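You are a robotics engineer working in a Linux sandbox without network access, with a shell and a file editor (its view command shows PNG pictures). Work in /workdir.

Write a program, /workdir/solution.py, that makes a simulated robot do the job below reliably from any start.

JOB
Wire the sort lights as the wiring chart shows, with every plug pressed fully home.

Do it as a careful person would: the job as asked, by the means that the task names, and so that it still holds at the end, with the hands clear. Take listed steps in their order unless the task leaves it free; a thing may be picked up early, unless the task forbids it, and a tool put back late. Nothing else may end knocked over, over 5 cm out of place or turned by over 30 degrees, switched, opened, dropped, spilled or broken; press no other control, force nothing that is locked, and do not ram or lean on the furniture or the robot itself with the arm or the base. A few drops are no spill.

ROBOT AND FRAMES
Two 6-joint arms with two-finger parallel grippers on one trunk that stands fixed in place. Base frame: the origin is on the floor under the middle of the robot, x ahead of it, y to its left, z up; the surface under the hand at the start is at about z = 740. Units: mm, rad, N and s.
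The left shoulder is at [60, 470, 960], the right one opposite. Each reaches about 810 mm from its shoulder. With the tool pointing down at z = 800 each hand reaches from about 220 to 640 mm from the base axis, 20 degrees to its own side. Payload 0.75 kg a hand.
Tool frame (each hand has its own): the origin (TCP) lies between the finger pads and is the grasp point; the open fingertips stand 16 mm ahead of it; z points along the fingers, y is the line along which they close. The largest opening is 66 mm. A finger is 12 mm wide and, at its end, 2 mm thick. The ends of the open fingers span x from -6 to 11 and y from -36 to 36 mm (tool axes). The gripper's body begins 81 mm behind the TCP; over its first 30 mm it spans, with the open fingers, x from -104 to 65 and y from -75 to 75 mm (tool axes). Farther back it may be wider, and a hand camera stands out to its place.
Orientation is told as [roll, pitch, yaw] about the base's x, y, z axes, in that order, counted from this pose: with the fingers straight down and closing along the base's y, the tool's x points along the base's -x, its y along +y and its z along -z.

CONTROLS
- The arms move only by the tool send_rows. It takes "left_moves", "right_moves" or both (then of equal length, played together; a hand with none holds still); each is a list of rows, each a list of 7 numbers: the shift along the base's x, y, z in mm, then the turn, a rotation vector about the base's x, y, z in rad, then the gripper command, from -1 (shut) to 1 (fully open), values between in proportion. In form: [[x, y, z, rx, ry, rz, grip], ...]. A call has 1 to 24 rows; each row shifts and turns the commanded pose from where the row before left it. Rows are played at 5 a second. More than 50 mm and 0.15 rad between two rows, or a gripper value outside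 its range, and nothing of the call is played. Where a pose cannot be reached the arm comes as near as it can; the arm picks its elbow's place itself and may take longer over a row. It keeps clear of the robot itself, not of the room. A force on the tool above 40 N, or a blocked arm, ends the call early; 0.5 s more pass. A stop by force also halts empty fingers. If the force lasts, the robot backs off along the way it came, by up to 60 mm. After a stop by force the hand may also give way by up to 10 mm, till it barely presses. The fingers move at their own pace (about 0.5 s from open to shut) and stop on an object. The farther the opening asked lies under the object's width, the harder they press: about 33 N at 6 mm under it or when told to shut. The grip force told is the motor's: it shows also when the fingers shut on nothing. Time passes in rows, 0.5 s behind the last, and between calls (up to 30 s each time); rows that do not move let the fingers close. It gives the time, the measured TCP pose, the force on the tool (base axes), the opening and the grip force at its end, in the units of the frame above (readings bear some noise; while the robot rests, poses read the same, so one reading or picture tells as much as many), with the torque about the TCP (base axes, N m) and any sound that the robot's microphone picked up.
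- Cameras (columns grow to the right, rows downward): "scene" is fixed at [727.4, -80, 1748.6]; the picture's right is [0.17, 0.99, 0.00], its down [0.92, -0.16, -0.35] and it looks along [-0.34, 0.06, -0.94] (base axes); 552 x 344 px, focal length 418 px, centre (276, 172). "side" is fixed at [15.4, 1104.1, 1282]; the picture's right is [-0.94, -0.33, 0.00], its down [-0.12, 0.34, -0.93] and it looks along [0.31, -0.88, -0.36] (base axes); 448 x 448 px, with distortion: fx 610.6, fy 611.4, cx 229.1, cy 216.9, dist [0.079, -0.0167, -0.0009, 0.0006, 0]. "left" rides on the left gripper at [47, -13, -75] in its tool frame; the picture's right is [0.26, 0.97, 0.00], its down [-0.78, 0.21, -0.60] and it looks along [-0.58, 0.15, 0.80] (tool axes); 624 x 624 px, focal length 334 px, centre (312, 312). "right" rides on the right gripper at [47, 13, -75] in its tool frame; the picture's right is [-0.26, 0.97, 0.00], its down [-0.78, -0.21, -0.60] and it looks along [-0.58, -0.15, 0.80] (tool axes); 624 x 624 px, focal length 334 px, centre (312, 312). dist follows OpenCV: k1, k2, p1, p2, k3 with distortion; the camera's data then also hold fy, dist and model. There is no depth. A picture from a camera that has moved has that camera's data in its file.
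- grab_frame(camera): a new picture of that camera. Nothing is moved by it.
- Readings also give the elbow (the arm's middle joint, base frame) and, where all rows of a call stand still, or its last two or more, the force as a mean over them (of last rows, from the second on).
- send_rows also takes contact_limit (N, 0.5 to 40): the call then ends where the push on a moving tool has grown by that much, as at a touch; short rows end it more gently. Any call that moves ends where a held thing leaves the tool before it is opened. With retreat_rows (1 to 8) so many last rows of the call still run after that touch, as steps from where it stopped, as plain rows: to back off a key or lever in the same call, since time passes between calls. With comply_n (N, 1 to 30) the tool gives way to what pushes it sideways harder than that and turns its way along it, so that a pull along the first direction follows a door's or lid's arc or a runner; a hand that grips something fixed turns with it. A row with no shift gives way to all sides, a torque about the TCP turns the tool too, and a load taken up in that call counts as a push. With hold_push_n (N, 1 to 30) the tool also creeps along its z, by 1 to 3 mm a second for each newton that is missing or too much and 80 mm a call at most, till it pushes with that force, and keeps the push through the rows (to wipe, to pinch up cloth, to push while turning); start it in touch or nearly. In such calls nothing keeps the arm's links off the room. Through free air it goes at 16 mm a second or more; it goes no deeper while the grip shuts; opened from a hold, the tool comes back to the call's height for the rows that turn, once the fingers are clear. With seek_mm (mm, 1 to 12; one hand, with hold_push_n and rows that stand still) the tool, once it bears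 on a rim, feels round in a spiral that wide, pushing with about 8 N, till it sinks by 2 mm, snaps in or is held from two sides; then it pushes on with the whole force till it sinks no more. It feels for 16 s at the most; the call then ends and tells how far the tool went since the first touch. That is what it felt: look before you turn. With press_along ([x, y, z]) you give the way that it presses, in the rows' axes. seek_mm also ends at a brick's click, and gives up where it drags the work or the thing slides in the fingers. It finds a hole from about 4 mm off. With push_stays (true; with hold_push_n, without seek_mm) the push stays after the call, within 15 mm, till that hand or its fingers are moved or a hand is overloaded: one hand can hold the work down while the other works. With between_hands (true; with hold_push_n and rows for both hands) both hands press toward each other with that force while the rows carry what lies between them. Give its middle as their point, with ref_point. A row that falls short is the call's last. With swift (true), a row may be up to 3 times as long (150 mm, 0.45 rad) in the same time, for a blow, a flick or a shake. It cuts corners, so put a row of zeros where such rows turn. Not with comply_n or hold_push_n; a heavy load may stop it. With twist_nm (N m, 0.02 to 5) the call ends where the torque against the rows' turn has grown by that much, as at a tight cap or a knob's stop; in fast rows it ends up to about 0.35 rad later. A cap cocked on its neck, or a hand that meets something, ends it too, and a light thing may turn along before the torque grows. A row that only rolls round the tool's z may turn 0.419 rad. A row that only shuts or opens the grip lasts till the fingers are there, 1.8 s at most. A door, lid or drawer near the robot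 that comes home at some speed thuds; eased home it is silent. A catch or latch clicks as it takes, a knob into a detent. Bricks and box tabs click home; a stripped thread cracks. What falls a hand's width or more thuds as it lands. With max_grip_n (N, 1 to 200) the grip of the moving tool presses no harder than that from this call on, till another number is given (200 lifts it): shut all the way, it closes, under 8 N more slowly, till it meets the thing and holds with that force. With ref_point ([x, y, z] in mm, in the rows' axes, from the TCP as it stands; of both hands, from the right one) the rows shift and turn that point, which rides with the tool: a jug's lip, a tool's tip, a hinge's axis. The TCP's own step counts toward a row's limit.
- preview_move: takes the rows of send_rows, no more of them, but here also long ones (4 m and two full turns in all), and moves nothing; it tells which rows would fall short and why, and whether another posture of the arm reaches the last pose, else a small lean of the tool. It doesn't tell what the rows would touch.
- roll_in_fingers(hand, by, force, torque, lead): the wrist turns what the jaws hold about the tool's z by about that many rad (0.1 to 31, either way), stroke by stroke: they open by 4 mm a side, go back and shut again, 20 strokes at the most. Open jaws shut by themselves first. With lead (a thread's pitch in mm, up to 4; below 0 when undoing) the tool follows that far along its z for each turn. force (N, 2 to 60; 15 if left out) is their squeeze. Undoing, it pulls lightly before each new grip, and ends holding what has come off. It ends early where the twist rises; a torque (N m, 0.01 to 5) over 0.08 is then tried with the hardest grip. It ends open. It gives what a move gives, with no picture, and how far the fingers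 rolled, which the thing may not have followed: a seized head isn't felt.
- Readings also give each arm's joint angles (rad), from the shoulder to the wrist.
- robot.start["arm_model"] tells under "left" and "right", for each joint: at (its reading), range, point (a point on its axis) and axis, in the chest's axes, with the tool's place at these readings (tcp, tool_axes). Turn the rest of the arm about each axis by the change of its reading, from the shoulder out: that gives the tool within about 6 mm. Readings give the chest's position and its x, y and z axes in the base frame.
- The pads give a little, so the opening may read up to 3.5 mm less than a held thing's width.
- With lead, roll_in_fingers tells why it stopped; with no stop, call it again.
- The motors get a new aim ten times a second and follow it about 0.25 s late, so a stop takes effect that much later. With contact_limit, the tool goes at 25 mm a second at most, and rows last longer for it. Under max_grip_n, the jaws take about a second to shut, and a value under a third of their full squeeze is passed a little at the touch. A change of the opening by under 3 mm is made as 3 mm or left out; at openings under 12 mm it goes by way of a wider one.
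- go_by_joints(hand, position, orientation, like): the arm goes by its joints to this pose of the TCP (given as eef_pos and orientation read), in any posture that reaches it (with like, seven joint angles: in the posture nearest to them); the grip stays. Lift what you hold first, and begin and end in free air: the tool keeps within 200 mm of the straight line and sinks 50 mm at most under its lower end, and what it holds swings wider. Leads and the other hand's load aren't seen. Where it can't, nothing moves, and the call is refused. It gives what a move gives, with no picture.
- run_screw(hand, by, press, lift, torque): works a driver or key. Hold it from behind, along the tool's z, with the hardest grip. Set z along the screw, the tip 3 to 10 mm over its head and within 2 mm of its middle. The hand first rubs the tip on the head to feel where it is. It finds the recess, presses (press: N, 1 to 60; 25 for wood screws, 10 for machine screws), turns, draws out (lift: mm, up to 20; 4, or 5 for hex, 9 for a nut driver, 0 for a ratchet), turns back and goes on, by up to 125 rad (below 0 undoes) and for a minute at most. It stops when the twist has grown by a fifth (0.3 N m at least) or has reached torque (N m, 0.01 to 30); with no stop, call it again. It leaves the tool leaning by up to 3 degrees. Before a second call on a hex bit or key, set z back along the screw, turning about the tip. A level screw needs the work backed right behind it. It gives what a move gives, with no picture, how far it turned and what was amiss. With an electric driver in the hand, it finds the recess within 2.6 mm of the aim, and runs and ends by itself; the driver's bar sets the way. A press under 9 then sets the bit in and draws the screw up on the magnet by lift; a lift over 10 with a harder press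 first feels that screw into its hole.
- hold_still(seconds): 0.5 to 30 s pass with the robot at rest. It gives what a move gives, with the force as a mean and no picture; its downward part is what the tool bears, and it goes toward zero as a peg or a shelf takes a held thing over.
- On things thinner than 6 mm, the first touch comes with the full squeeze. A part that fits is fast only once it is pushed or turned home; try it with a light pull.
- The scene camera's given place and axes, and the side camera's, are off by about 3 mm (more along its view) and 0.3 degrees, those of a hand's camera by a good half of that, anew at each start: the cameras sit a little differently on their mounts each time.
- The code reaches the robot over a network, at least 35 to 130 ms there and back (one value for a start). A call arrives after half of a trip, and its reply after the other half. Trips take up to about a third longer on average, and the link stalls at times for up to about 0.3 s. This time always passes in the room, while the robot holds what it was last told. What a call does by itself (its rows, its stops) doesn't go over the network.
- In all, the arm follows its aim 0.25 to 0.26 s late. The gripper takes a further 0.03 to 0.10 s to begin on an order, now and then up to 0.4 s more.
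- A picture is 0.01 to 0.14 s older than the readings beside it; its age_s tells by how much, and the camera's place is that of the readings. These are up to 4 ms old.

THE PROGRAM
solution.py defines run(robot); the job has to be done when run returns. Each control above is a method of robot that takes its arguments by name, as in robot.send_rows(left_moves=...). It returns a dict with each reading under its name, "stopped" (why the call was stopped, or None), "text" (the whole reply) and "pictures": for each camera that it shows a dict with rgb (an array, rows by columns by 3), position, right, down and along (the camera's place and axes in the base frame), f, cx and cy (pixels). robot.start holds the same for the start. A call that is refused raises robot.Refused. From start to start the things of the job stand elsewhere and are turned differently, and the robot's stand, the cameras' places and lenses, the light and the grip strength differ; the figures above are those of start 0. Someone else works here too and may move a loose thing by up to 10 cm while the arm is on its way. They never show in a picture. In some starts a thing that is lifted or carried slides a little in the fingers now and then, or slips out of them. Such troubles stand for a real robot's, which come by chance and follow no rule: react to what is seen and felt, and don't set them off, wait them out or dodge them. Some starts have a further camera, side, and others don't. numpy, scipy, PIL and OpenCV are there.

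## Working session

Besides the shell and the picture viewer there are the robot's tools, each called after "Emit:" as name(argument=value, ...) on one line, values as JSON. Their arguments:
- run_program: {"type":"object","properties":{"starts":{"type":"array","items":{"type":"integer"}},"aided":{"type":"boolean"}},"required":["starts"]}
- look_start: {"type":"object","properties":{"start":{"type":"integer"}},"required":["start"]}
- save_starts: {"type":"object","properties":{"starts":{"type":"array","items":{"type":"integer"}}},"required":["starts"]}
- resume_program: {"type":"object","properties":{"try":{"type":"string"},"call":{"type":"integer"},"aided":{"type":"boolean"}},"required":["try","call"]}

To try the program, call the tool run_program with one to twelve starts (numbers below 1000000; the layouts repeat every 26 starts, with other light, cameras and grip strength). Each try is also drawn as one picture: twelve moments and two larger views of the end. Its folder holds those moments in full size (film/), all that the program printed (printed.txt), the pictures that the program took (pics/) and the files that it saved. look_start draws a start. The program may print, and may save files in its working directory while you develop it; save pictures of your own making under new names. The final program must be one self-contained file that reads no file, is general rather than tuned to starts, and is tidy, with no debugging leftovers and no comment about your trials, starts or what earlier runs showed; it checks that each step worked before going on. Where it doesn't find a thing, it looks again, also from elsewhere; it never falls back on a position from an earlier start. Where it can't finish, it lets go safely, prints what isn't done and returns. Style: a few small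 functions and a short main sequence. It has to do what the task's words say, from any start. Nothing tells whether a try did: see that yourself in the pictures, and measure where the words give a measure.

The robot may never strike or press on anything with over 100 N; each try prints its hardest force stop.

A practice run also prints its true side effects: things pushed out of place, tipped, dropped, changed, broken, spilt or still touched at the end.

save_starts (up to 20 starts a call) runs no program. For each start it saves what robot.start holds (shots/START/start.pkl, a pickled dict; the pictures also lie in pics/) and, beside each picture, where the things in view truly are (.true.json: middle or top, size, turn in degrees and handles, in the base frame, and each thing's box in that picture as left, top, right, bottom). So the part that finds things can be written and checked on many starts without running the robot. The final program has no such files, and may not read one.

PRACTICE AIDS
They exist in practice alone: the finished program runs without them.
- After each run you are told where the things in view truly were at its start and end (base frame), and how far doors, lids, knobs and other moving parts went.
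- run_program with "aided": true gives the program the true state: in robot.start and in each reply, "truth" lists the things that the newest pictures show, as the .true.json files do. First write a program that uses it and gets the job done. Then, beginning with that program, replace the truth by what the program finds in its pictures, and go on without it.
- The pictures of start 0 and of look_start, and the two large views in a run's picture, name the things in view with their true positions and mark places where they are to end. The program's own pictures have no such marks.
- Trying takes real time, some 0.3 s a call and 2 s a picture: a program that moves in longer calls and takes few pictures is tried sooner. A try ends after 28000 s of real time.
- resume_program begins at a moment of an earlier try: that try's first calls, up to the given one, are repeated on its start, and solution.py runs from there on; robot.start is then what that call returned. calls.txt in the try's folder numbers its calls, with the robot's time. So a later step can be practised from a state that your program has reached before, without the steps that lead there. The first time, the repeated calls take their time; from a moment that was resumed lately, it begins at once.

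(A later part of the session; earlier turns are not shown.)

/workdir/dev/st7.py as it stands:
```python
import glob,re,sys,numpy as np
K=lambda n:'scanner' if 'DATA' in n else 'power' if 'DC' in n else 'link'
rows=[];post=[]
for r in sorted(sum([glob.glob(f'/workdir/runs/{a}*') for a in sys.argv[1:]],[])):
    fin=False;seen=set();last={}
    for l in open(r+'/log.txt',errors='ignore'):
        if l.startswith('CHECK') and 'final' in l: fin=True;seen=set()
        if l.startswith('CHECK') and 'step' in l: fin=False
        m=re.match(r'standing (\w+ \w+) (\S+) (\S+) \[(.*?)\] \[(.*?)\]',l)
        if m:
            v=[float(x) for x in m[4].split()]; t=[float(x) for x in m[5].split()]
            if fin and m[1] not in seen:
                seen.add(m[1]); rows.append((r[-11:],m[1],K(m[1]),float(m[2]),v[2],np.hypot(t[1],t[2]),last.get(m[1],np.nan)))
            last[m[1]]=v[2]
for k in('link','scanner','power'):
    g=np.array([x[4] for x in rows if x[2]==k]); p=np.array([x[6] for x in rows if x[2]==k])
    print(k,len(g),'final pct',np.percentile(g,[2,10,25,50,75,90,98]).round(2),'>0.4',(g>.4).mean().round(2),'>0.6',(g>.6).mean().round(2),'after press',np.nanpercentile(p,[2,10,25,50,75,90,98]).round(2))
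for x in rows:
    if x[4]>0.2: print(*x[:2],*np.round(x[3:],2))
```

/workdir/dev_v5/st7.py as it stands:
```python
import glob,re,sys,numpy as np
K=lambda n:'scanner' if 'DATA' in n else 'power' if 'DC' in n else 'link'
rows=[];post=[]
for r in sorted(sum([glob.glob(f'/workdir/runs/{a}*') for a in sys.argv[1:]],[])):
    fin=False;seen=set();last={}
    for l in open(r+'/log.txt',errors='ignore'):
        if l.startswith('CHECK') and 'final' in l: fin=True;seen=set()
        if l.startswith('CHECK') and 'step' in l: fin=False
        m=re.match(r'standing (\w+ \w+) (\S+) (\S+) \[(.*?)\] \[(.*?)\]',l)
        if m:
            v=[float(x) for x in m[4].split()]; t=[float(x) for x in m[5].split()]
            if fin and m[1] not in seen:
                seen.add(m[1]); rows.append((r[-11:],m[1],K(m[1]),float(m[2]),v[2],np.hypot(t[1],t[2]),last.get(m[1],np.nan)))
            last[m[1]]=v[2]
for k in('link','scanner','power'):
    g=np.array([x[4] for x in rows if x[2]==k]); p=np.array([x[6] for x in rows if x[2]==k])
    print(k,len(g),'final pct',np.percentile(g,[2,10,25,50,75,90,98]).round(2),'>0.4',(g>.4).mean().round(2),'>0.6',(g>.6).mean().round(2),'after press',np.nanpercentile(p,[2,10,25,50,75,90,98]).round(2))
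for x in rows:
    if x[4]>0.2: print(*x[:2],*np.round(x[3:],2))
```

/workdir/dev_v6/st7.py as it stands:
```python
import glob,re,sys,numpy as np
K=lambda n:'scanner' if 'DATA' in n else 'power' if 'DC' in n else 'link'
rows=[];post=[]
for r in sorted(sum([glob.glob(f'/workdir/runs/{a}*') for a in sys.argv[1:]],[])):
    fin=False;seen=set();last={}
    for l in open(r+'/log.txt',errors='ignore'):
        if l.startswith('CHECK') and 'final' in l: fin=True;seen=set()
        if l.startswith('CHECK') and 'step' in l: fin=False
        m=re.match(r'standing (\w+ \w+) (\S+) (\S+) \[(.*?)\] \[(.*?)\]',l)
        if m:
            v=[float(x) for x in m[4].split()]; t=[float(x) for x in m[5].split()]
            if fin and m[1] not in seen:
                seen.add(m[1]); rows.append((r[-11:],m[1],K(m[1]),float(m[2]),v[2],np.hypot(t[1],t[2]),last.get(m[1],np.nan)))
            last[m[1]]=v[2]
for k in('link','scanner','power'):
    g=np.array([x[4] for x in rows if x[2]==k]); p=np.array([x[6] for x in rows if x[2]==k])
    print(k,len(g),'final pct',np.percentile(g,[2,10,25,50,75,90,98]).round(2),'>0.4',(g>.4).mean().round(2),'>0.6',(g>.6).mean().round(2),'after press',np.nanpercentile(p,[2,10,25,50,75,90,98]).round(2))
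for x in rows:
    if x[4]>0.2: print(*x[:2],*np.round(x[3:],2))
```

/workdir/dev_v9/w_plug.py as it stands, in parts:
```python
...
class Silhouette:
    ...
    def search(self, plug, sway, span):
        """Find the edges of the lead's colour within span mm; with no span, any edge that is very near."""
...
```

Emit:
run_program(starts=[160,135,136,137,138,139,140,141])

```text
start 160: the program ran to its end; ended at 1071 s after 873 calls; force stops 0; side effects: none; picture: runs/041_start160/film.png
truly, at the start (base frame, mm): power lead middle [356.0, 331.0, 743.0]; power plug middle [461.0, 340.0, 746.0], turned -99.0 degrees; power plug middle [453.0, 289.0, 746.0], turned -99.0 degrees; scanner lead middle [327.0, 60.0, 743.0]; scanner plug middle [403.0, 132.0, 746.0], turned -60.0 degrees; scanner plug middle [429.0, 87.0, 746.0], turned -60.0 degrees; link lead middle [326.0, 438.0, 743.0]; link plug middle [433.0, 449.0, 747.0], turned -98.0 degrees; link plug middle [425.0, 398.0, 747.0], turned -98.0 degrees; link lead middle [376.0, 168.0, 743.0]; link plug middle [470.0, 218.0, 747.0], turned -73.0 degrees; link plug middle [485.0, 168.0, 747.0], turned -73.0 degrees; link lead middle [328.0, -38.0, 744.0]; link plug middle [427.0, 5.0, 747.0], turned -81.0 degrees; link plug middle [435.0, -47.0, 747.0], turned -81.0 degrees; link lead middle [264.0, -78.0, 743.0]
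truly, at the end (base frame, mm): power lead middle [548.0, 355.0, 815.0]; power plug middle [555.0, 470.0, 796.0], turned 179.0 degrees; power plug middle [555.0, 292.0, 796.0], turned 88.0 degrees; scanner lead middle [577.0, 311.0, 869.0]; scanner plug middle [555.0, 243.0, 797.0], turned 90.0 degrees; scanner plug middle [555.0, 380.0, 797.0], turned -91.0 degrees; link lead middle [602.0, 167.0, 875.0]; link plug middle [555.0, 122.0, 794.0], turned 90.0 degrees; link plug middle [555.0, 192.0, 794.0], turned 90.0 degrees; link lead middle [540.0, 72.0, 800.0]; link plug middle [555.0, 78.0, 794.0], turned -89.0 degrees; link plug middle [555.0, 24.0, 794.0], turned 90.0 degrees; link lead middle [533.0, -15.0, 797.0]; link plug middle [555.0, -74.0, 794.0], turned -90.0 degrees; link plug middle [555.0, -20.0, 794.0], turned 90.0 degrees; link lead middle [531.0, -111.0, 798.0]
C OUT - D IN: this hand cannot bring the plug to its socket as it holds it
A OUT - B IN: the plug sits badly in the fingers
All leads are wired and their plugs are home.

start 135: the program ran to its end; ended at 978 s after 832 calls; force stops 0; side effects: none; picture: runs/041_start135/film.png
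truly, at the start (base frame, mm): power lead middle [334.0, 372.0, 743.0]; power plug middle [439.0, 372.0, 746.0], turned -104.0 degrees; power plug middle [426.0, 322.0, 746.0], turned -104.0 degrees; scanner lead middle [369.0, 152.0, 743.0]; scanner plug middle [474.0, 138.0, 746.0], turned -112.0 degrees; scanner plug middle [454.0, 90.0, 746.0], turned -112.0 degrees; link lead middle [374.0, 552.0, 743.0]; link plug middle [482.0, 558.0, 747.0], turned -101.0 degrees; link plug middle [472.0, 507.0, 747.0], turned -101.0 degrees; link lead middle [357.0, 249.0, 743.0]; link plug middle [464.0, 261.0, 747.0], turned -97.0 degrees; link plug middle [457.0, 209.0, 747.0], turned -97.0 degrees; link lead middle [333.0, 31.0, 743.0]; link plug middle [440.0, 46.0, 747.0], turned -96.0 degrees; link plug middle [434.0, -6.0, 747.0], turned -96.0 degrees; link lead middle [294.0, -115.0, 743.0]
truly, at the end (base frame, mm): power lead middle [553.0, 394.0, 816.0]; power plug middle [554.0, 520.0, 796.0], turned 179.0 degrees; power plug middle [555.0, 342.0, 797.0], turned 61.0 degrees; scanner lead middle [580.0, 371.0, 884.0]; scanner plug middle [555.0, 430.0, 797.0], turned -91.0 degrees; scanner plug middle [555.0, 292.0, 797.0], turned 90.0 degrees; link lead middle [609.0, 205.0, 829.0]; link plug middle [555.0, 172.0, 794.0], turned 90.0 degrees; link plug middle [555.0, 242.0, 794.0], turned -90.0 degrees; link lead middle [605.0, 112.0, 860.0]; link plug middle [555.0, 128.0, 794.0], turned 90.0 degrees; link plug middle [555.0, 74.0, 794.0], turned 90.0 degrees; link lead middle [530.0, 28.0, 880.0]; link plug middle [555.0, 30.0, 794.0], turned -90.0 degrees; link plug middle [555.0, -24.0, 794.0], turned 91.0 degrees; link lead middle [537.0, -52.0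, 804.0]
C OUT - D IN: this hand cannot bring the plug to its socket as it holds it
All leads are wired and their plugs are home.

start 136: the program ran to its end; ended at 1004 s after 807 calls; force stops 0; side effects: none; picture: runs/041_start136/film.png
truly, at the start (base frame, mm): power lead middle [307.0, 336.0, 743.0]; power plug middle [410.0, 358.0, 746.0], turned -92.0 degrees; power plug middle [409.0, 306.0, 746.0], turned -92.0 degrees; scanner lead middle [249.0, 160.0, 743.0]; scanner plug middle [351.0, 135.0, 746.0], turned -118.0 degrees; scanner plug middle [327.0, 89.0, 746.0], turned -118.0 degrees; link lead middle [310.0, 415.0, 743.0]; link plug middle [395.0, 482.0, 747.0], turned -65.0 degrees; link plug middle [416.0, 435.0, 747.0], turned -65.0 degrees; link lead middle [265.0, 220.0, 745.0]; link plug middle [367.0, 257.0, 747.0], turned -83.0 degrees; link plug middle [371.0, 204.0, 747.0], turned -83.0 degrees; link lead middle [279.0, -15.0, 743.0]; link plug middle [380.0, 23.0, 747.0], turned -84.0 degrees; link plug middle [386.0, -29.0, 747.0], turned -84.0 degrees; link lead middle [306.0, -175.0, 743.0]
truly, at the end (base frame, mm): power lead middle [498.0, 355.0, 816.0]; power plug middle [505.0, 470.0, 796.0], turned 178.0 degrees; power plug middle [505.0, 292.0, 796.0], turned 90.0 degrees; scanner lead middle [542.0, 319.0, 880.0]; scanner plug middle [505.0, 242.0, 797.0], turned 90.0 degrees; scanner plug middle [505.0, 380.0, 797.0], turned 91.0 degrees; link lead middle [486.0, 116.0, 803.0]; link plug middle [505.0, 192.0, 794.0], turned 90.0 degrees; link plug middle [505.0, 122.0, 794.0], turned 90.0 degrees; link lead middle [527.0, 66.0, 824.0]; link plug middle [505.0, 78.0, 794.0], turned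 90.0 degrees; link plug middle [505.0, 24.0, 794.0], turned 90.0 degrees; link lead middle [527.0, 1.0, 834.0]; link plug middle [505.0, -74.0, 794.0], turned -90.0 degrees; link plug middle [505.0, -20.0, 794.0], turned 90.0 degrees; link lead middle [519.0, -91.0, 838.0]
POWER DC - CONTROLLER DC: this hand cannot bring the plug to its socket as it holds it
All leads are wired and their plugs are home.

start 137: the program ran to its end; ended at 1200 s after 977 calls; force stops 1, the hardest at 43 N; side effects: none; picture: runs/041_start137/film.png
truly, at the start (base frame, mm): power lead middle [327.0, 93.0, 743.0]; power plug middle [385.0, 161.0, 746.0], turned -69.0 degrees; power plug middle [442.0, 128.0, 746.0], turned -64.0 degrees; scanner lead middle [297.0, -39.0, 743.0]; scanner plug middle [398.0, -12.0, 746.0], turned -89.0 degrees; scanner plug middle [399.0, -64.0, 746.0], turned -89.0 degrees; link lead middle [293.0, 311.0, 743.0]; link plug middle [400.0, 301.0, 747.0], turned -109.0 degrees; link plug middle [383.0, 252.0, 747.0], turned -109.0 degrees; link lead middle [347.0, 89.0, 747.0]; link plug middle [457.0, 84.0, 748.0], turned -106.0 degrees; link plug middle [437.0, 32.0, 747.0], turned -104.0 degrees; link lead middle [327.0, -156.0, 743.0]; link plug middle [432.0, -132.0, 747.0], turned -91.0 degrees; link plug middle [431.0, -184.0, 747.0], turned -91.0 degrees; link lead middle [282.0, -237.0, 743.0]
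truly, at the end (base frame, mm): power lead middle [547.0, 205.0, 817.0]; power plug middle [555.0, 320.0, 796.0], turned 179.0 degrees; power plug middle [555.0, 142.0, 796.0], turned 88.0 degrees; scanner lead middle [537.0, 136.0, 803.0]; scanner plug middle [555.0, 91.0, 797.0], turned 90.0 degrees; scanner plug middle [555.0, 230.0, 797.0], turned -90.0 degrees; link lead middle [548.0, 4.0, 797.0]; link plug middle [555.0, -29.0, 794.0], turned -90.0 degrees; link plug middle [555.0, 42.0, 794.0], turned 89.0 degrees; link lead middle [570.0, -43.0, 831.0]; link plug middle [555.0, -126.0, 794.0], turned -90.0 degrees; link plug middle [555.0, -72.0, 794.0], turned 90.0 degrees; link lead middle [612.0, -188.0, 812.0]; link plug middle [555.0, -224.0, 794.0], turned 91.0 degrees; link plug middle [555.0, -170.0, 794.0], turned 90.0 degrees; link lead middle [586.0, -250.0, 850.0]
pressing in B OUT: the fingers have slid off the plug
B OUT - C IN: the plug has not stayed in C IN
B OUT - C IN: the hand cannot take the plug as it lies
B OUT - C IN: no hand can take the plug
B OUT - C IN: no hand can take the plug
B OUT - C IN: the hand cannot take the plug as it lies
B OUT - C IN: the hand cannot take the plug as it lies
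B OUT - C IN: this hand cannot bring the plug to its socket as it holds it
pressing in SCANNER DATA: stopped in row 2 (left hand): the force on the tool passed its limit at 43 N (the readings are from after the stop); the commanded pose is now the measured one
All leads are wired and their plugs are home.

start 138: the program ran to its end; ended at 1121 s after 924 calls; force stops 1, the hardest at 58 N; side effects: none; picture: runs/041_start138/film.png
truly, at the start (base frame, mm): power lead middle [347.0, 355.0, 744.0]; power plug middle [442.0, 318.0, 746.0], turned -126.0 degrees; power plug middle [420.0, 276.0, 746.0], turned -126.0 degrees; scanner lead middle [333.0, 97.0, 743.0]; scanner plug middle [436.0, 119.0, 746.0], turned -92.0 degrees; scanner plug middle [434.0, 67.0, 746.0], turned -92.0 degrees; link lead middle [366.0, 425.0, 745.0]; link plug middle [467.0, 462.0, 747.0], turned -83.0 degrees; link plug middle [473.0, 411.0, 747.0], turned -83.0 degrees; link lead middle [346.0, 178.0, 743.0]; link plug middle [446.0, 218.0, 747.0], turned -82.0 degrees; link plug middle [453.0, 166.0, 747.0], turned -82.0 degrees; link lead middle [343.0, -7.0, 743.0]; link plug middle [448.0, 17.0, 747.0], turned -91.0 degrees; link plug middle [447.0, -35.0, 747.0], turned -91.0 degrees; link lead middle [300.0, -93.0, 743.0]
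truly, at the end (base frame, mm): power lead middle [564.0, 351.0, 821.0]; power plug middle [555.0, 292.0, 796.0], turned 175.0 degrees; power plug middle [555.0, 470.0, 796.0], turned -1.0 degrees; scanner lead middle [589.0, 313.0, 858.0]; scanner plug middle [555.0, 242.0, 797.0], turned 89.0 degrees; scanner plug middle [555.0, 380.0, 797.0], turned -91.0 degrees; link lead middle [536.0, 114.0, 803.0]; link plug middle [555.0, 192.0, 794.0], turned 90.0 degrees; link plug middle [555.0, 122.0, 794.0], turned 90.0 degrees; link lead middle [533.0, 33.0, 794.0]; link plug middle [555.0, 24.0, 794.0], turned 90.0 degrees; link plug middle [555.0, 79.0, 794.0], turned -90.0 degrees; link lead middle [537.0, -25.0, 795.0]; link plug middle [555.0, -74.0, 794.0], turned -90.0 degrees; link plug middle [555.0, -20.0, 794.0], turned 90.0 degrees; link lead middle [540.0, -127.0, 797.0]
C OUT - D IN: this hand cannot bring the plug to its socket as it holds it
A OUT - B IN: this hand cannot bring the plug to its socket as it holds it
A OUT - B IN: this hand cannot bring the plug to its socket as it holds it
POWER DC - CONTROLLER DC: stopped in row 1 (left hand): the force on the tool passed its limit at 58 N (the readings are from after the stop); the commanded pose is now the measured one
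All leads are wired and their plugs are home.

start 139: the program ran to its end; ended at 1324 s after 1058 calls; force stops 0; side effects: none; picture: runs/041_start139/film.png
truly, at the start (base frame, mm): power lead middle [353.0, 331.0, 743.0]; power plug middle [453.0, 366.0, 746.0], turned -85.0 degrees; power plug middle [458.0, 314.0, 746.0], turned -85.0 degrees; scanner lead middle [364.0, 146.0, 745.0]; scanner plug middle [469.0, 93.0, 746.0], turned -125.0 degrees; scanner plug middle [409.0, 63.0, 746.0], turned -127.0 degrees; link lead middle [320.0, 499.0, 743.0]; link plug middle [423.0, 469.0, 747.0], turned -120.0 degrees; link plug middle [397.0, 424.0, 747.0], turned -120.0 degrees; link lead middle [345.0, 176.0, 744.0]; link plug middle [434.0, 231.0, 747.0], turned -73.0 degrees; link plug middle [455.0, 183.0, 747.0], turned -75.0 degrees; link lead middle [291.0, -9.0, 743.0]; link plug middle [398.0, -14.0, 747.0], turned -107.0 degrees; link plug middle [383.0, -64.0, 747.0], turned -107.0 degrees; link lead middle [328.0, -95.0, 743.0]
truly, at the end (base frame, mm): power lead middle [549.0, 357.0, 816.0]; power plug middle [555.0, 470.0, 796.0], turned 177.0 degrees; power plug middle [555.0, 292.0, 796.0], turned 90.0 degrees; scanner lead middle [598.0, 316.0, 875.0]; scanner plug middle [555.0, 242.0, 797.0], turned 91.0 degrees; scanner plug middle [555.0, 380.0, 797.0], turned 90.0 degrees; link lead middle [527.0, -14.0, 803.0]; link plug middle [555.0, -74.0, 794.0], turned -90.0 degrees; link plug middle [555.0, -20.0, 794.0], turned 90.0 degrees; link lead middle [537.0, 115.0, 804.0]; link plug middle [555.0, 192.0, 794.0], turned 89.0 degrees; link plug middle [555.0, 122.0, 794.0], turned 90.0 degrees;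 link lead middle [586.0, 4.0, 848.0]; link plug middle [555.0, 24.0, 794.0], turned 90.0 degrees; link plug middle [555.0, 78.0, 794.0], turned 90.0 degrees; link lead middle [544.0, -100.0, 803.0]
B OUT - C IN: the plug is not where it was seen
B OUT - C IN: the plug is not where it was seen
B OUT - C IN: the plug is not where it was seen
B OUT - C IN: the plug is not where it was seen
B OUT - C IN: the plug is not where it was seen
B OUT - C IN: the plug is not where it was seen
B OUT - C IN: the plug is not where it was seen
B OUT - C IN: no link lead is found
lifting the right hand: 1.003030303030303 is not a number from -1 to 1
C OUT - D IN: this hand cannot bring the plug to its socket as it holds it
B OUT - C IN: this hand cannot bring the plug to its socket as it holds it
B OUT - C IN: stopped in row 3 (right hand): the held thing left the tool; the commanded pose is now the measured one
B OUT - C IN: this hand cannot bring the plug to its socket as it holds it
B OUT - C IN: this hand cannot bring the plug to its socket as it holds it
All leads are wired and their plugs are home.

start 140: the program ran to its end; ended at 1083 s after 906 calls; force stops 0; side effects: none; picture: runs/041_start140/film.png
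truly, at the start (base frame, mm): power lead middle [272.0, 395.0, 743.0]; power plug middle [377.0, 407.0, 746.0], turned -98.0 degrees; power plug middle [370.0, 355.0, 746.0], turned -98.0 degrees; scanner lead middle [285.0, 113.0, 743.0]; scanner plug middle [388.0, 135.0, 746.0], turned -92.0 degrees; scanner plug middle [387.0, 83.0, 746.0], turned -92.0 degrees; link lead middle [288.0, 488.0, 743.0]; link plug middle [381.0, 542.0, 747.0], turned -74.0 degrees; link plug middle [395.0, 492.0, 747.0], turned -74.0 degrees; link lead middle [275.0, 272.0, 743.0]; link plug middle [382.0, 263.0, 747.0], turned -109.0 degrees; link plug middle [366.0, 214.0, 747.0], turned -109.0 degrees; link lead middle [278.0, -4.0, 743.0]; link plug middle [381.0, 28.0, 747.0], turned -86.0 degrees; link plug middle [384.0, -24.0, 747.0], turned -86.0 degrees; link lead middle [316.0, -141.0, 743.0]
truly, at the end (base frame, mm): power lead middle [504.0, 403.0, 820.0]; power plug middle [504.0, 520.0, 797.0], turned 179.0 degrees; power plug middle [505.0, 342.0, 797.0], turned 90.0 degrees; scanner lead middle [526.0, 361.0, 875.0]; scanner plug middle [505.0, 293.0, 797.0], turned 89.0 degrees; scanner plug middle [506.0, 430.0, 797.0], turned -90.0 degrees; link lead middle [488.0, 194.0, 800.0]; link plug middle [505.0, 242.0, 794.0], turned -90.0 degrees; link plug middle [505.0, 172.0, 794.0], turned 90.0 degrees; link lead middle [561.0, 104.0, 842.0]; link plug middle [505.0, 74.0, 794.0], turned 90.0 degrees; link plug middle [505.0, 128.0, 794.0], turned -89.0 degrees; link lead middle [558.0, 13.0, 853.0]; link plug middle [505.0, 30.0, 794.0], turned 90.0 degrees; link plug middle [505.0, -24.0, 794.0], turned 90.0 degrees; link lead middle [493.0, -85.0, 808.0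]
C OUT - D IN: this hand cannot bring the plug to its socket as it holds it
D OUT - BUZZER IN: the arm has not arrived
CONTROLLER OUT - A IN: the plug sits badly in the fingers
All leads are wired and their plugs are home.

start 141: the program ran to its end; ended at 1052 s after 917 calls; force stops 0; side effects: none; picture: runs/041_start141/film.png
truly, at the start (base frame, mm): power lead middle [270.0, 389.0, 743.0]; power plug middle [372.0, 415.0, 746.0], turned -90.0 degrees; power plug middle [372.0, 363.0, 746.0], turned -90.0 degrees; scanner lead middle [299.0, 142.0, 745.0]; scanner plug middle [405.0, 136.0, 746.0], turned -107.0 degrees; scanner plug middle [388.0, 86.0, 746.0], turned -106.0 degrees; link lead middle [263.0, 481.0, 743.0]; link plug middle [368.0, 504.0, 747.0], turned -91.0 degrees; link plug middle [366.0, 452.0, 747.0], turned -91.0 degrees; link lead middle [293.0, 191.0, 743.0]; link plug middle [374.0, 261.0, 747.0], turned -63.0 degrees; link plug middle [398.0, 215.0, 747.0], turned -63.0 degrees; link lead middle [264.0, 57.0, 743.0]; link plug middle [370.0, 36.0, 747.0], turned -115.0 degrees; link plug middle [348.0, -11.0, 747.0], turned -115.0 degrees; link lead middle [286.0, -71.0, 743.0]
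truly, at the end (base frame, mm): power lead middle [503.0, 403.0, 823.0]; power plug middle [505.0, 520.0, 796.0], turned 179.0 degrees; power plug middle [505.0, 342.0, 796.0], turned 89.0 degrees; scanner lead middle [529.0, 358.0, 871.0]; scanner plug middle [505.0, 293.0, 797.0], turned 90.0 degrees; scanner plug middle [505.0, 430.0, 797.0], turned -90.0 degrees; link lead middle [551.0, 221.0, 829.0]; link plug middle [505.0, 172.0, 794.0], turned 90.0 degrees; link plug middle [505.0, 242.0, 794.0], turned -90.0 degrees; link lead middle [482.0, 66.0, 806.0]; link plug middle [505.0, 128.0, 794.0], turned 90.0 degrees; link plug middle [505.0, 74.0, 794.0], turned 90.0 degrees; link lead middle [486.0, -20.0, 882.0]; link plug middle [505.0, 30.0, 794.0], turned 90.0 degrees; link plug middle [505.0, -24.0, 794.0], turned -91.0 degrees; link lead middle [490.0, -45.0, 815.0]
A OUT - B IN: this hand cannot bring the plug to its socket as it holds it
A OUT - B IN: this hand cannot bring the plug to its socket as it holds it
A OUT - B IN: this hand cannot bring the plug to its socket as it holds it
All leads are wired and their plugs are home.
```

```bash
cd /workdir; python3 dev/t_land.py 041; python3 dev/st7.py 041 | tail -12; grep -a "KEEP\|look \|PLAN\|near \|TROUBLE\|SEATED\|lying" runs/041_start139/log.txt | sed -n '9,45p' | cut -c1-230
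```

```text
041 57 ok 0.77
   before [ 99. 119. 144. 157. 164. 195.]
   dy [-49. -12.   0.  18.  27.  49.]
   head [ 8. 22. 27. 40. 47. 54.]
   pitch [ 0.  2.  5. 10. 18. 24.]
   roll [ 0.  2. 10. 89. 91. 92.]
   looks [1. 1. 1. 1. 1. 3.]
41_start136 CONTROLLER DC 0.67 0.71 0.78 0.19
41_start136 SCANNER DATA 0.62 0.26 1.1 0.11
41_start138 B IN 0.51 5.8 0.03 -1.12
41_start138 CONTROLLER DC 0.61 2.31 2.49 0.94
41_start140 A OUT 0.41 0.62 2.35 0.15
41_start140 A IN 0.62 0.75 0.98 -1.17
41_start140 CONTROLLER DC 0.61 0.23 0.96 0.14
41_start141 BUZZER IN 0.69 0.25 0.75 0.83
41_start141 B OUT 0.63 0.67 1.46 -0.2
41_start141 SCANNER DATA 0.6 0.28 1.31 -2.09
41_start160 A OUT 0.59 2.17 0.39 -0.24
41_start160 SCANNER DATA 0.49 7.7 1.37 -0.22
KEEP 5 look
look [419.1 -220.3 740.0] 0.94 ('l', 404, -165, -30, 1.31) ('l', 391, -288, 0, 1.31) ('l', 385, -232, 10, 1.3) ('l', 428, -118, -30, 1.29)
KEEP 6 look
look [277.6 -45.8 749.0] 0.99 ('l', 407, -167, -30, 1.31) ('l', 298, -47, -20, 0.95)
  lying 0.30 746 [-14.  -2.  -2.] 0.35 747 [-16.   2.  -6.] 0.49 748 [-19.  -2.  85.] 0.45 747 [-19.   3.  94.]
KEEP 7 look
look [297.5 -47.3 749.0] 1.00 ('l', 409, -167, -30, 1.3) ('l', 296, -46, -20, 0.95)
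  lying 0.35 746 [-14.  -4.  -2.] 0.40 748 [-22.   0.  -6.] 0.45 748 [-19.  -2.  84.] 0.45 747 [-19.  -3.  93.]
PLAN ['B OUT', 'C IN'] right 100 [296.7 -46.4 747.3] [-19.5 -3.3 92.5] 0.45 0.72 [1.04 0.76 1.46 0.11 0.93 -1.87] 29.33
  lying 0.13 746 [-13.  -3.   2.] 0.16 747 [-13.  -4.  -0.] 0.26 749 [-16.  -2.  94.] 0.23 749 [-19.  -9.  88.]
  lying 0.27 747 [-21.  -3.   4.] 0.28 746 [-21.   2.   6.] 0.28 750 [-20.  -7.  97.] 0.26 748 [-19.   1.  99.]
KEEP 8 near
near 0.28 [298.2 -48.3 745.7] [-20.8 1.9 5.8] was [296.7 -46.4 747.3] [-19.5 -3.3 92.5]
TROUBLE the plug is not where it was seen
KEEP 9 look
look [276.2 -45.8 749.0] 0.96 ('l', 295, -47, -20, 0.96)
  lying 0.42 747 [-22.  -2.  -3.] 0.44 746 [-22.   1.   8.] 0.48 749 [-19.   0.  99.] 0.47 748 [-19.   2.  97.]
KEEP 10 look
look [294.7 -47.3 749.0] 1.00 ('l', 296, -47, -20, 0.96)
  lying 0.32 747 [-22.  -4.   5.] 0.37 748 [-23.  -8.   7.] 0.44 749 [-20.  -2.  97.] 0.50 750 [-20.  -6.  98.]
PLAN ['B OUT', 'C IN'] right 100 [297.6 -48.0 750.1] [-19.8 -5.6 97.8] 0.50 0.75 [1.05 0.75 1.47 0.06 0.92 -1.82] 34.43
  lying 0.26 747 [-22.   0.   9.] 0.31 747 [-22.  -3.   8.] 0.23 747 [-20.   0.  93.] 0.24 747 [-20.  -1.  95.]
  lying 0.32 746 [-21.   2.   9.] 0.27 747 [-21.   2.   7.] 0.29 748 [-19.  -2.  98.] 0.29 752 [-21. -12.  97.]
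KEEP 11 near
near 0.32 [297.9 -48.5 745.9] [-21.0 1.5 8.8] was [297.6 -48.0 750.1] [-19.8 -5.6 97.8]
TROUBLE the plug is not where it was seen
KEEP 12 look
look [276.2 -47.3 749.0] 0.96 ('l', 295, -47, -20, 0.95)
  lying 0.44 747 [-22.  -1.  -2.] 0.41 745 [-22.   3.   8.] 0.52 749 [-19.   1.  99.] 0.54 749 [-19.   1.  98.]
KEEP 13 look
look [294.7 -47.3 749.0] 0.98 ('l', 296, -47, -20, 0.95)
  lying 0.31 747 [-22.  -2.   5.] 0.38 746 [-22.  -2.   7.] 0.46 749 [-20.  -2.  97.] 0.33 747 [-20.   3.  92.]
PLAN ['B OUT', 'C IN'] right 92 [297.4 -47.9 749.4] [-19.6 -2.3 96.7] 0.46 0.78 [1.09 0.74 1.49 -0.04 0.90 -1.52] 33.03
  lying 0.24 745 [-22.   1.   4.] 0.19 747 [-17.  -6.   6.] 0.21 751 [-20. -15.  92.] 0.20 748 [-20.  -5.  96.]
  lying 0.17 747 [-13.   1.   9.] 0.23 744 [-17.  -4.   2.] 0.27 751 [-21. -10.  98.] 0.29 749 [-20.  -2.  95.]
KEEP 14 near
near 0.29 [302.5 -50.3 748.8] [-20.0 -2.2 95.0] was [297.4 -47.9 749.4] [-19.6 -2.3 96.7]
```

```bash
cd /workdir && awk '/^PLAN/{f=1} f{print; n++} n>150{exit}' runs/041_start137/log.txt | grep -av "settle\|  row\|^jump\|^follow\|^socket" | cut -c1-200
```

```text
PLAN ['B OUT', 'C IN'] right 56 [419.5 -188.0 747.2] [-1.34 -0.17 0.76] 0.81 0.00 [0.85 0.58 2.01 -1.21 0.46 -1.04] 0.00
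  lying 0.81 748 [-1. -2.  1.] 0.81 748 [-1. -2.  1.] 0.62 748 [-1. -3. 75.] 0.62 748 [-1. -3. 75.]
KEEP 7 near
near 0.81 [419.3 -188.5 748.0] [-0.86 -2.10 0.52] was [419.5 -188.0 747.2] [-1.34 -0.17 0.76]
picked 15.80 33.10 [15.8 0.0 20.5] 56 -0.14 55.88
CARRY B OUT 0 [311.5 -144.3 740.0] 
DRAW 0 0
  creep [346.5 -188.6 1210.0] [348.1 -192.9 1223.4] [-3.0, -7.3, -7.5] 84.50
KEEP 8 dbg
CHECK 59 hover 96.20
KEEP 9 held
held 0.52 [0.40 0.46 -2.21] [0.41 3.50 1.50]
  probe [0.000 0.000 0.000] 6 [-1.9 -0.4 -8.5] [0.08 0.68 -0.18] [1.7, 1.6, 4.9] False
  probe [0.000 0.000 0.000] 11 [-2.4 -0.3 -12.2] [0.37 0.85 -0.43] [5.2, 1.7, 9.7] False
KEEP 10 stand
standing B OUT 0.58 1.00 [-0.54 -1.09 -0.48] [0.48 -1.15 -0.96]
CHECK 70 back 106.00
  back 7 [-0.81 -0.18 -1.15] [-4.4, -3.4, 10.6] 7.80 False
  back 13 [-1.15 0.19 -3.05] [-1.4, 0.0, 15.8] 7.80 False
HEARD heard: snap
  back 18 [-3.4 0.5 -6.5] [-0.4, 1.3, 19.0] 7.80 True
TROUBLE in press the fingers have slid off the plug
KEEP 11 stand
standing B OUT 0.47 1.00 [-0.41 -0.73 -2.13] [-2.15 -0.61 -1.40]
SEATED B OUT 117.80
CHECK 82 step 117.80
KEEP 12 look
look [395.5 -151.8 747.0] 0.96 ('l', 361, -303, -20, 1.35) ('l', 367, -141, -160, 1.33) ('l', 380, -255, -20, 1.33)
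  merits (np.float64(-5.9), 0) (np.float64(4.9), 1) (np.float64(-5.9), 0) least 1.50
  lying 0.84 750 [-158.   18.    1.] 0.84 750 [-158.   18.    1.] 0.76 752 [-158.   17.  105.] 0.76 752 [-158.   17.  105.]
PLAN ['C IN'] right 56 [367.3 -142.8 750.3] [-158.3 17.6 1.3] 0.84 0.00 [0.74 0.81 1.34 0.19 1.22 0.38] 0.00
  lying 0.71 750 [-157.   -4.   -0.] 0.71 750 [-157.   -4.   -0.] 0.64 750 [-157.   -4.   74.] 0.61 749 [-157.    2.   74.]
KEEP 13 near
near 0.71 [367.6 -141.4 749.6] [-156.8 -3.6 -0.4] was [367.3 -142.8 750.3] [-158.3 17.6 1.3]
picked 15.80 33.30 [18.7 1.8 12.9] 64 0.14 63.80
CARRY C IN 0 None 
CHECK 96 hover 136.50
KEEP 14 held
held 0.44 [-1.68 1.23 -1.93] [1.44 2.59 1.29]
  probe [0.000 0.000 0.000] 6 [-1.1 -1.0 -5.7] [-0.00 0.42 -0.51] [-7.3, -5.9, 10.1] False
  probe [0.000 0.000 0.000] 11 [-0.9 -1.0 -6.0] [-0.02 0.45 -0.40] [-6.4, -2.6, 16.6] False
  probe [0.000 0.000 0.000] 14 [-0.9 -0.9 -6.1] [0.10 0.59 -0.37] [-6.6, -4.3, 22.8] False
  probe [0.000 0.000 0.000] 17 [-0.8 -0.8 -6.3] [0.10 0.55 -0.41] [-9.0, -3.4, 27.3] False
  probe [0.000 0.000 0.000] 19 [-0.3 -0.4 -6.3] [0.29 0.68 -0.35] [-9.2, -2.6, 29.9] False
KEEP 15 stand
standing C IN 0.19 0.00 [-0.32 0.14 1.99] [-2.28 -0.88 0.92]
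KEEP 16 stand
standing C IN 0.29 0.33 [-0.27 -0.66 0.62] [0.52 -0.26 -0.28]
TROUBLE the plug has not stayed in C IN
CHECK 114 step 153.10
KEEP 17 look
look [382.3 -142.8 750.3] 0.94 ('l', 381, -252, -20, 1.34) ('l', 361, -300, -20, 1.29) ('s', 399, -68, 0, 1.23)
  merits (np.float64(-5.9), 0) (np.float64(-5.9), 0) least 1.50
KEEP 18 look
look [447.1 -174.3 740.0] 0.94 ('l', 359, -300, -20, 1.32) ('l', 511, -179, -170, 1.3) ('s', 397, -68, 0, 1.22)
  merits (np.float64(-5.9), 0) (np.float64(3.0), 1) least 1.50
  lying 0.53 747 [-173.    0.   -2.] 0.60 750 [-171.   12.    1.] 0.52 752 [-172.    5.   78.] 0.52 752 [-172.    4.   78.]
KEEP 19 look
look [511.0 -178.8 749.0] 0.98 ('l', 508, -177, 180, 1.33) ('s', 392, -15, 0, 1.25) ('s', 394, -68, 0, 1.25)
  lying 0.46 747 [-176.   10.   -1.] 0.49 750 [-174.   18.    7.] 0.51 752 [-176.   10.   83.] 0.57 755 [-176.   20.   85.]
PLAN ['C IN'] right 96 [505.3 -177.9 755.1] [-175.5 19.5 85.0] 0.57 0.91 [0.64 0.71 1.60 -0.44 0.48 1.05] 29.89
  lying 0.34 752 [-173.   24.    4.] 0.37 757 [-172.   29.    7.] 0.36 751 [-177.    1.   80.] 0.54 762 [-171.   37.   89.]
  lying 0.57 749 [-179.   -4.    9.] 0.46 754 [-173.   23.    7.] 0.63 757 [172. -34. 104.] 0.61 762 [-169.   39.  108.]
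KEEP 20 near
near 0.63 [504.6 -177.4 757.0] [172.3 -34.4 103.7] was [505.3 -177.9 755.1] [-175.5 19.5 85.0]
TROUBLE the hand cannot take the plug as it lies
CHECK 126 step 170.00
KEEP 21 look
look [520.3 -177.9 755.1] 0.94 ('l', 502, -176, -170, 1.31) ('l', 423, 32, -10, 1.22) ('s', 396, -14, 0, 1.18) ('s', 390, -67, 180, 1.12)
  merits (np.float64(5.0), 1) (np.float64(-6.0), 0) least 1.50
  lying 0.57 750 [-168.  -12.   -5.] 0.48 752 [-167.   16.   -5.] 0.62 755 [-169.  -32.   75.] 0.53 755 [-167.   20.   73.]
TROUBLE no hand can take the plug
CHECK 132 step 177.20
KEEP 22 look
look [519.5 -176.7 755.2] 0.94 ('l', 502, -177, -170, 1.31) ('l', 423, 32, -10, 1.21) ('s', 394, -15, 0, 1.18) ('s', 397, -67, 0, 1.16)
  merits (np.float64(5.0), 1) (np.float64(-6.0), 0) least 1.50
  lying 0.54 750 [-170.  -16.   -4.] 0.54 751 [-168.   16.   -3.] 0.62 754 [-170.  -25.   76.] 0.48 757 [-167.   23.   75.]
TROUBLE no hand can take the plug
CHECK 135 step 179.90
KEEP 23 look
look [519.6 -176.8 754.1] 0.94 ('l', 504, -177, -170, 1.32) ('l', 423, 32, -10, 1.21) ('s', 399, -67, 0, 1.22) ('s', 394, -15, 0, 1.21)
  merits (np.float64(5.0), 1) (np.float64(-6.0), 0) least 1.50
```

```bash
cd /workdir/dev && python3 k.py -c 3 -s 520 041_start139 4 6 8 && cp a.png b.png && python3 k.py -c 3 -s 520 041_start137 13 14 15 && python3 -c "
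import cv2,numpy as np
cv2.imwrite('a.png',np.vstack([cv2.imread('b.png'),cv2.imread('a.png')]))"
```

```text
(no output)
```

View /workdir/dev/a.png

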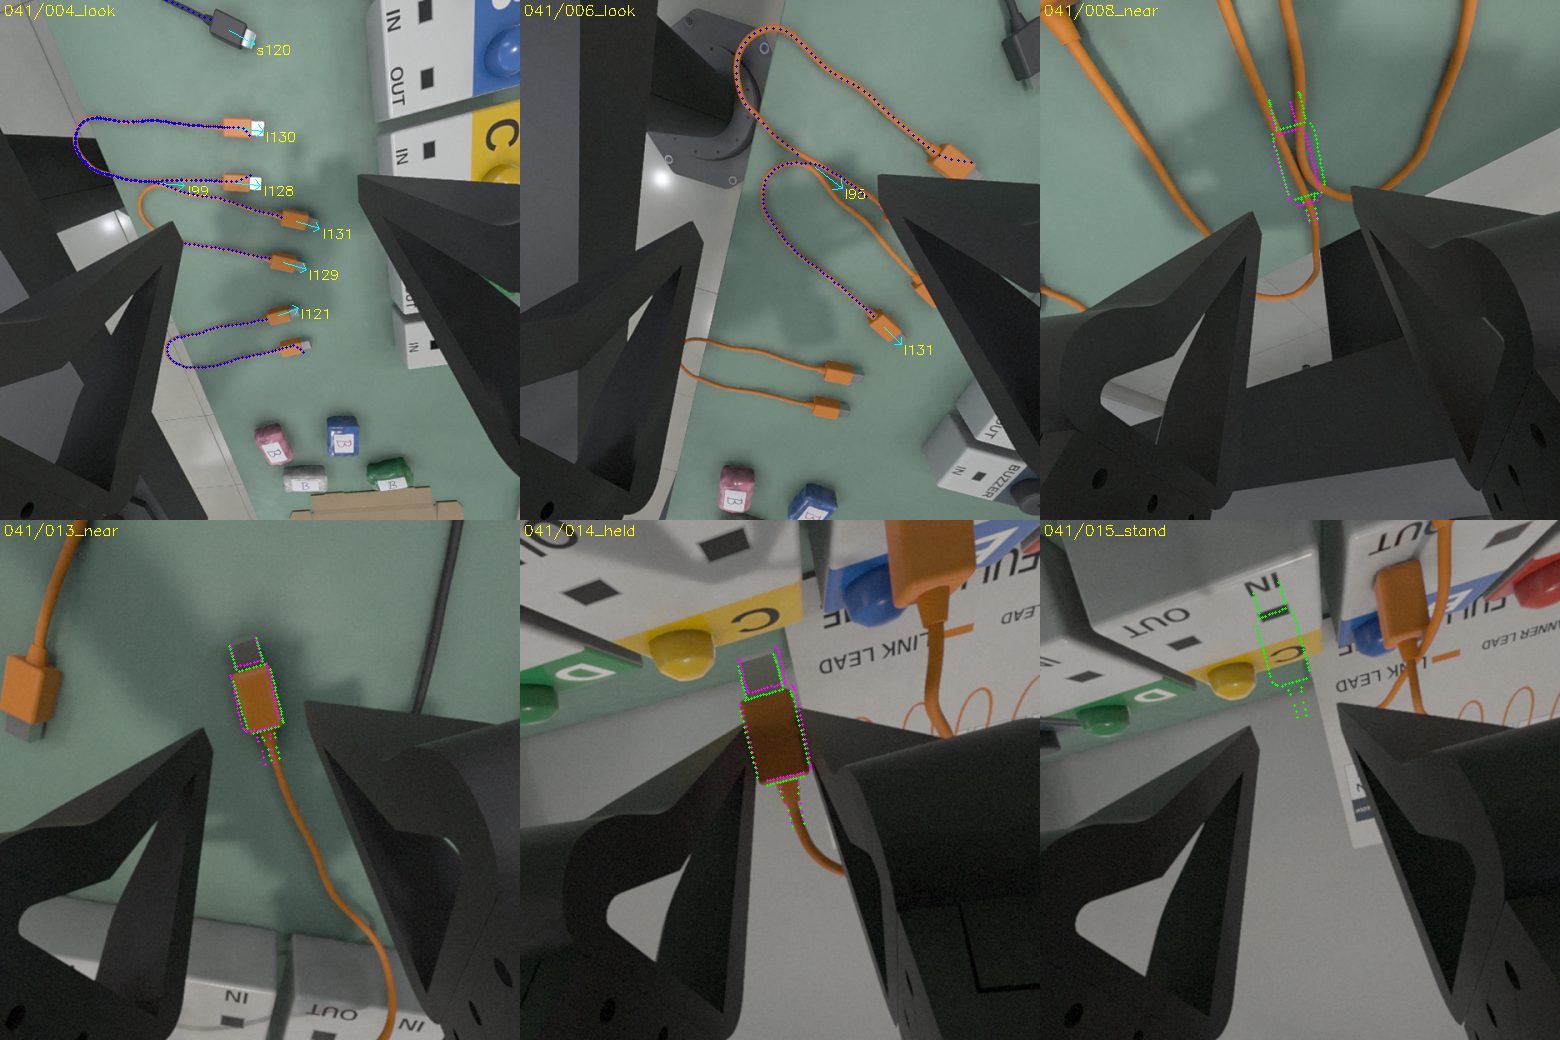

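```bash
cd /workdir && python3 dev/t_land2.py 041 | awk '{print}' | sed 's/041_start//' | cut -c1-150 | python3 -c "
import sys,re,numpy as np
for l in sys.stdin:
    m=re.search(r'q +(\S+) +(\S+) +(\S+) > +(\S+) +(\S+) +(\S+) sock +(\S+) \| before +(\S+) in +(\S+) head +(\S+)',l); v=list(map(float,m.groups()))
    side=np.sign(v[3]+v[5]-v[0]-v[2]); t=v[6]-60*side; d=v[6]-v[8]
    print(l[:17],int(side),'touch %4.0f ang %3.0f | dist %3.0f ang %3.0f head %3.0f'%(t,np.degrees(np.arctan2(t,235)),np.hypot(v[7],d),np.degrees(np.arctan2(d,v[7])),v[9]))
" | sort -k5,5n | column -c 200; cat > dev/t_dep.py <<'EOF'
import glob,re,sys,numpy as np
rows=[]
for f in sorted(sum([glob.glob(f'/workdir/runs/{a}*/log.txt') for a in sys.argv[1].split(',')],[])):
    last=None
    for l in open(f,errors='ignore'):
        m=re.match(r'  probe \[.*?\] (\d+) \[(.*?)\] \[(.*?)\] \[(.*?)\] (\w+)',l)
        if m:
            if m[1]=='6': seq=[]
            seq.append(-float(m[2].split()[2])); last=(seq,m[4],m[5])
        m=re.match(r'standing (\w+ \w+) (\S+) (\S+) \[(.*?)\]',l)
        if m and last: rows.append((f[14:-8],m[1],last,m[2],m[3],m[4].split()[2])); last=None
print(len(rows))
for r in rows:
    L=9 if 'DATA' in r[1] else 10 if 'DC' in r[1] else 13
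    if r[2][0][-1]<0.62*L or float(r[4])<0.6: print(*r)
EOF
python3 dev/t_dep.py 026,027,030,032,036,037,039,040,041
```

```text
770
026_start12 CONTROLLER DATA ([1.35, 3.46, 3.66, 3.76, 4.47], '-0.1, 2.3, 20.3', 'False') 0.63 0.99 4.15
026_start14 C OUT ([2.85, 3.26, 7.1, 7.6, 7.6], '-0.7, -1.0, 21.9', 'False') 0.68 1.00 6.0
026_start16 CONTROLLER DC ([0.79, 2.53, 3.95, 4.61, 5.4], '0.9, 0.7, 21.0', 'False') 0.58 1.00 4.38
027_start17 B IN ([2.76, 6.1, 6.4, 7.1, 7.5], '-7.3, -4.6, 28.4', 'False') 0.67 1.00 4.57
027_start18 SCANNER DATA ([1.18, 1.29, 3.44, 3.64, 3.78], '-2.6, 1.6, 23.0', 'False') 0.64 0.97 4.56
027_start19 D OUT ([2.81, 3.03, 7.1, 7.4, 7.5], '1.7, -1.8, 22.2', 'False') 0.61 1.00 6.1
027_start19 CONTROLLER DC ([1.62, 3.49, 5.1, 5.5, 6.1], '3.9, 0.7, 20.3', 'False') 0.64 1.00 3.34
027_start22 D IN ([4.01, 6.9, 7.5, 7.6, 7.7], '-10.6, -0.3, 28.5', 'False') 0.55 1.00 5.5
027_start23 D IN ([2.93, 5.6, 6.3, 7.5, 7.7], '-3.0, -3.4, 25.0', 'False') 0.68 1.00 6.0
027_start23 B IN ([2.02, 4.0, 4.87, 6.7, 7.6], '0.8, 1.2, 22.7', 'False') 0.71 1.00 5.9
027_start24 CONTROLLER DC ([2.25, 3.78, 4.42, 5.4, 6.1], '3.3, 1.5, 18.9', 'False') 0.66 1.00 4.12
027_start51 D OUT ([3.62, 5.1, 6.8, 7.7, 7.8], '4.8, -0.6, 20.2', 'False') 0.61 1.00 6.2
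027_start51 SCANNER DATA ([1.74, 3.4, 4.15, 4.25, 4.88], '-5.7, 5.0, 28.7', 'False') 0.64 1.00 4.30
030_start54 POWER DC ([1.67, 2.39, 3.73, 4.56, 4.87], '3.8, 0.0, 19.6', 'False') 0.63 1.00 4.65
030_start55 BUZZER IN ([4.2, 4.51, 5.4, 5.7, 6.2], '-6.1, 0.5, 31.8', 'False') 0.66 1.00 7.6
030_start57 CONTROLLER DC ([1.32, 3.93, 4.21, 4.39, 4.55], '-2.7, 1.8, 23.6', 'False') 0.65 1.00 7.8
030_start60 CONTROLLER DC ([1.84, 2.85, 3.48, 4.11, 4.42], '-2.2, 2.5, 23.7', 'False') 0.57 1.00 5.1
032_start64 D OUT ([-0.1, -0.0], '-10.1, -3.8, 20.5', 'False') 0.45 1.00 0.36
032_start64 A IN ([3.75, 6.3, 6.3, 7.6, 8.0], '1.8, 1.6, 22.7', 'False') 0.69 1.00 5.2
032_start82 B OUT ([3.77, 6.3, 6.7, 7.7, 7.8], '0.8, 3.5, 25.7', 'False') 0.67 1.00 6.2
036_start38 C IN ([2.53, 5.6, 6.5, 7.4, 7.7], '-2.2, 0.3, 25.4', 'False') 0.54 1.00 3.08
036_start90 POWER DC ([2.6, 3.12, 3.95, 5.4, 5.5], '1.2, 0.3, 19.8', 'False') 0.59 1.00 4.27
036_start90 CONTROLLER DATA ([1.9, 4.33, 5.9, 9.1], '-1.8, -2.4, 19.7', 'True') 0.51 0.25 0.74
037_start116 C IN ([2.44, 5.4, 5.9, 7.4, 7.7], '-5.1, -0.7, 27.2', 'False') 0.56 1.00 4.29
037_start64 CONTROLLER DATA ([0.72, 2.45, 2.55, 4.14, 5.4], '-0.4, 1.9, 23.8', 'False') 0.51 1.00 -0.25
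037_start90 CONTROLLER OUT ([5.6, 6.1, 6.4, 6.5, 6.8], '-16.5, 5.1, 28.8', 'False') 0.54 1.00 6.0
039_start101 CONTROLLER OUT ([3.74, 7.1, 7.2, 7.5, 7.6], '-2.8, 1.4, 27.5', 'False') 0.60 1.00 5.9
039_start101 SCANNER DATA ([-0.12, 1.51, 2.85, 5.4], '6.7, 0.3, 12.2', 'True') 0.55 0.89 0.13
039_start102 C IN ([-0.16, 2.35, 4.45, 5.9], '3.0, -1.0, 20.9', 'True') 0.60 1.00 -0.16
039_start102 BUZZER IN ([1.3, 4.17, 6.4, 6.9, 7.4], '1.2, -0.9, 21.1', 'False') 0.57 1.00 5.7
039_start102 A IN ([0.73, 4.12, 4.52, 4.93, 4.93], '-5.0, 1.3, 27.8', 'False') 0.60 1.00 -0.048
039_start108 A OUT ([4.82, 5.7, 5.8, 5.9, 5.9], '-5.1, 2.1, 28.3', 'False') 0.69 1.00 6.3
039_start108 SCANNER DATA ([1.5, 2.75, 3.16, 4.27, 5.5], '0.3, 1.0, 22.3', 'False') 0.57 0.91 1.85
039_start142 B OUT ([2.08, 2.17, 8.0, 8.0, 8.0], '3.1, 3.2, 25.8', 'False') 0.68 1.00 6.2
040_start128 SCANNER DATA ([0.78, 2.54, 3.18, 3.39, 5.5], '3.0, 1.6, 18.1', 'False') 0.55 1.00 1.09
040_start130 BUZZER IN ([3.25, 6.1, 7.4, 7.7, 7.9], '-7.2, 0.7, 26.9', 'False') 0.57 1.00 5.6
040_start130 A OUT ([1.15, 1.85, 6.9, 7.0, 7.2], '1.3, -1.9, 27.1', 'False') 0.58 1.00 6.2
040_start131 CONTROLLER OUT ([3.37, 5.1, 6.1, 6.1, 6.2], '-3.3, 2.6, 27.4', 'False') 0.61 1.00 3.33
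040_start132 D OUT ([1.3, 1.9, 6.9, 7.4, 7.7], '2.6, -0.5, 18.3', 'False') 0.57 1.00 3.47
040_start132 BUZZER IN ([2.03, 3.6, 3.81, 4.69, 7.6], '1.1, -0.6, 18.9', 'False') 0.60 1.00 2.54
040_start132 B IN ([4.48, 5.2, 5.5, 7.0, 7.1], '-2.6, -5.0, 27.1', 'False') 0.78 1.00 5.4
040_start132 CONTROLLER DATA ([1.35, 2.79, 3.78, 4.0, 4.22], '0.6, 2.0, 21.4', 'False') 0.66 0.99 3.80
040_start134 C IN ([1.3, 4.46, 5.5, 6.0, 6.1], '-1.3, -3.2, 24.0', 'False') 0.29 0.78 -0.62
040_start134 C IN ([3.53, 6.3, 6.5, 6.8, 6.8], '-5.4, -6.9, 30.4', 'False') 0.55 1.00 7.0
040_start134 C IN ([0.8, 0.8], '-0.7, -6.0, 17.7', 'False') 0.66 1.00 -0.054
041_start135 POWER DC ([2.49, 3.41, 4.32, 5.3, 6.1], '4.9, -0.5, 17.9', 'False') 0.55 1.00 4.30
041_start137 C IN ([5.7, 6.0, 6.1, 6.3, 6.3], '-9.2, -2.6, 29.9', 'False') 0.19 0.00 1.99
041_start137 SCANNER DATA ([0.7, 2.73, 3.08, 3.24, 3.49], '-0.8, 0.9, 29.1', 'False') 0.42 0.99 4.66
041_start138 CONTROLLER DC ([2.11, 3.49, 4.11, 5.2, 5.5], '-0.6, 2.2, 22.4', 'False') 0.60 1.00 4.26
041_start139 D OUT ([3.01, 6.5, 6.8, 7.5, 7.8], '4.3, 1.5, 20.3', 'False') 0.61 1.00 5.3
041_start140 POWER DC ([1.41, 2.82, 3.62, 4.92, 5.5], '3.8, 0.8, 18.3', 'False') 0.62 1.00 4.83
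041_start141 POWER DC ([2.76, 3.37, 4.08, 4.6, 5.2], '3.8, 0.0, 19.0', 'False') 0.55 1.00 4.12
041_start160 D OUT ([3.74, 6.4, 7.0, 7.5, 7.9], '1.2, -3.2, 21.2', 'False') 0.54 1.00 4.85
041_start160 CONTROLLER DC ([1.79, 3.74, 4.76, 5.3, 5.8], '-0.1, -0.4, 20.6', 'False') 0.67 1.00 4.56bash: column: command not found
```

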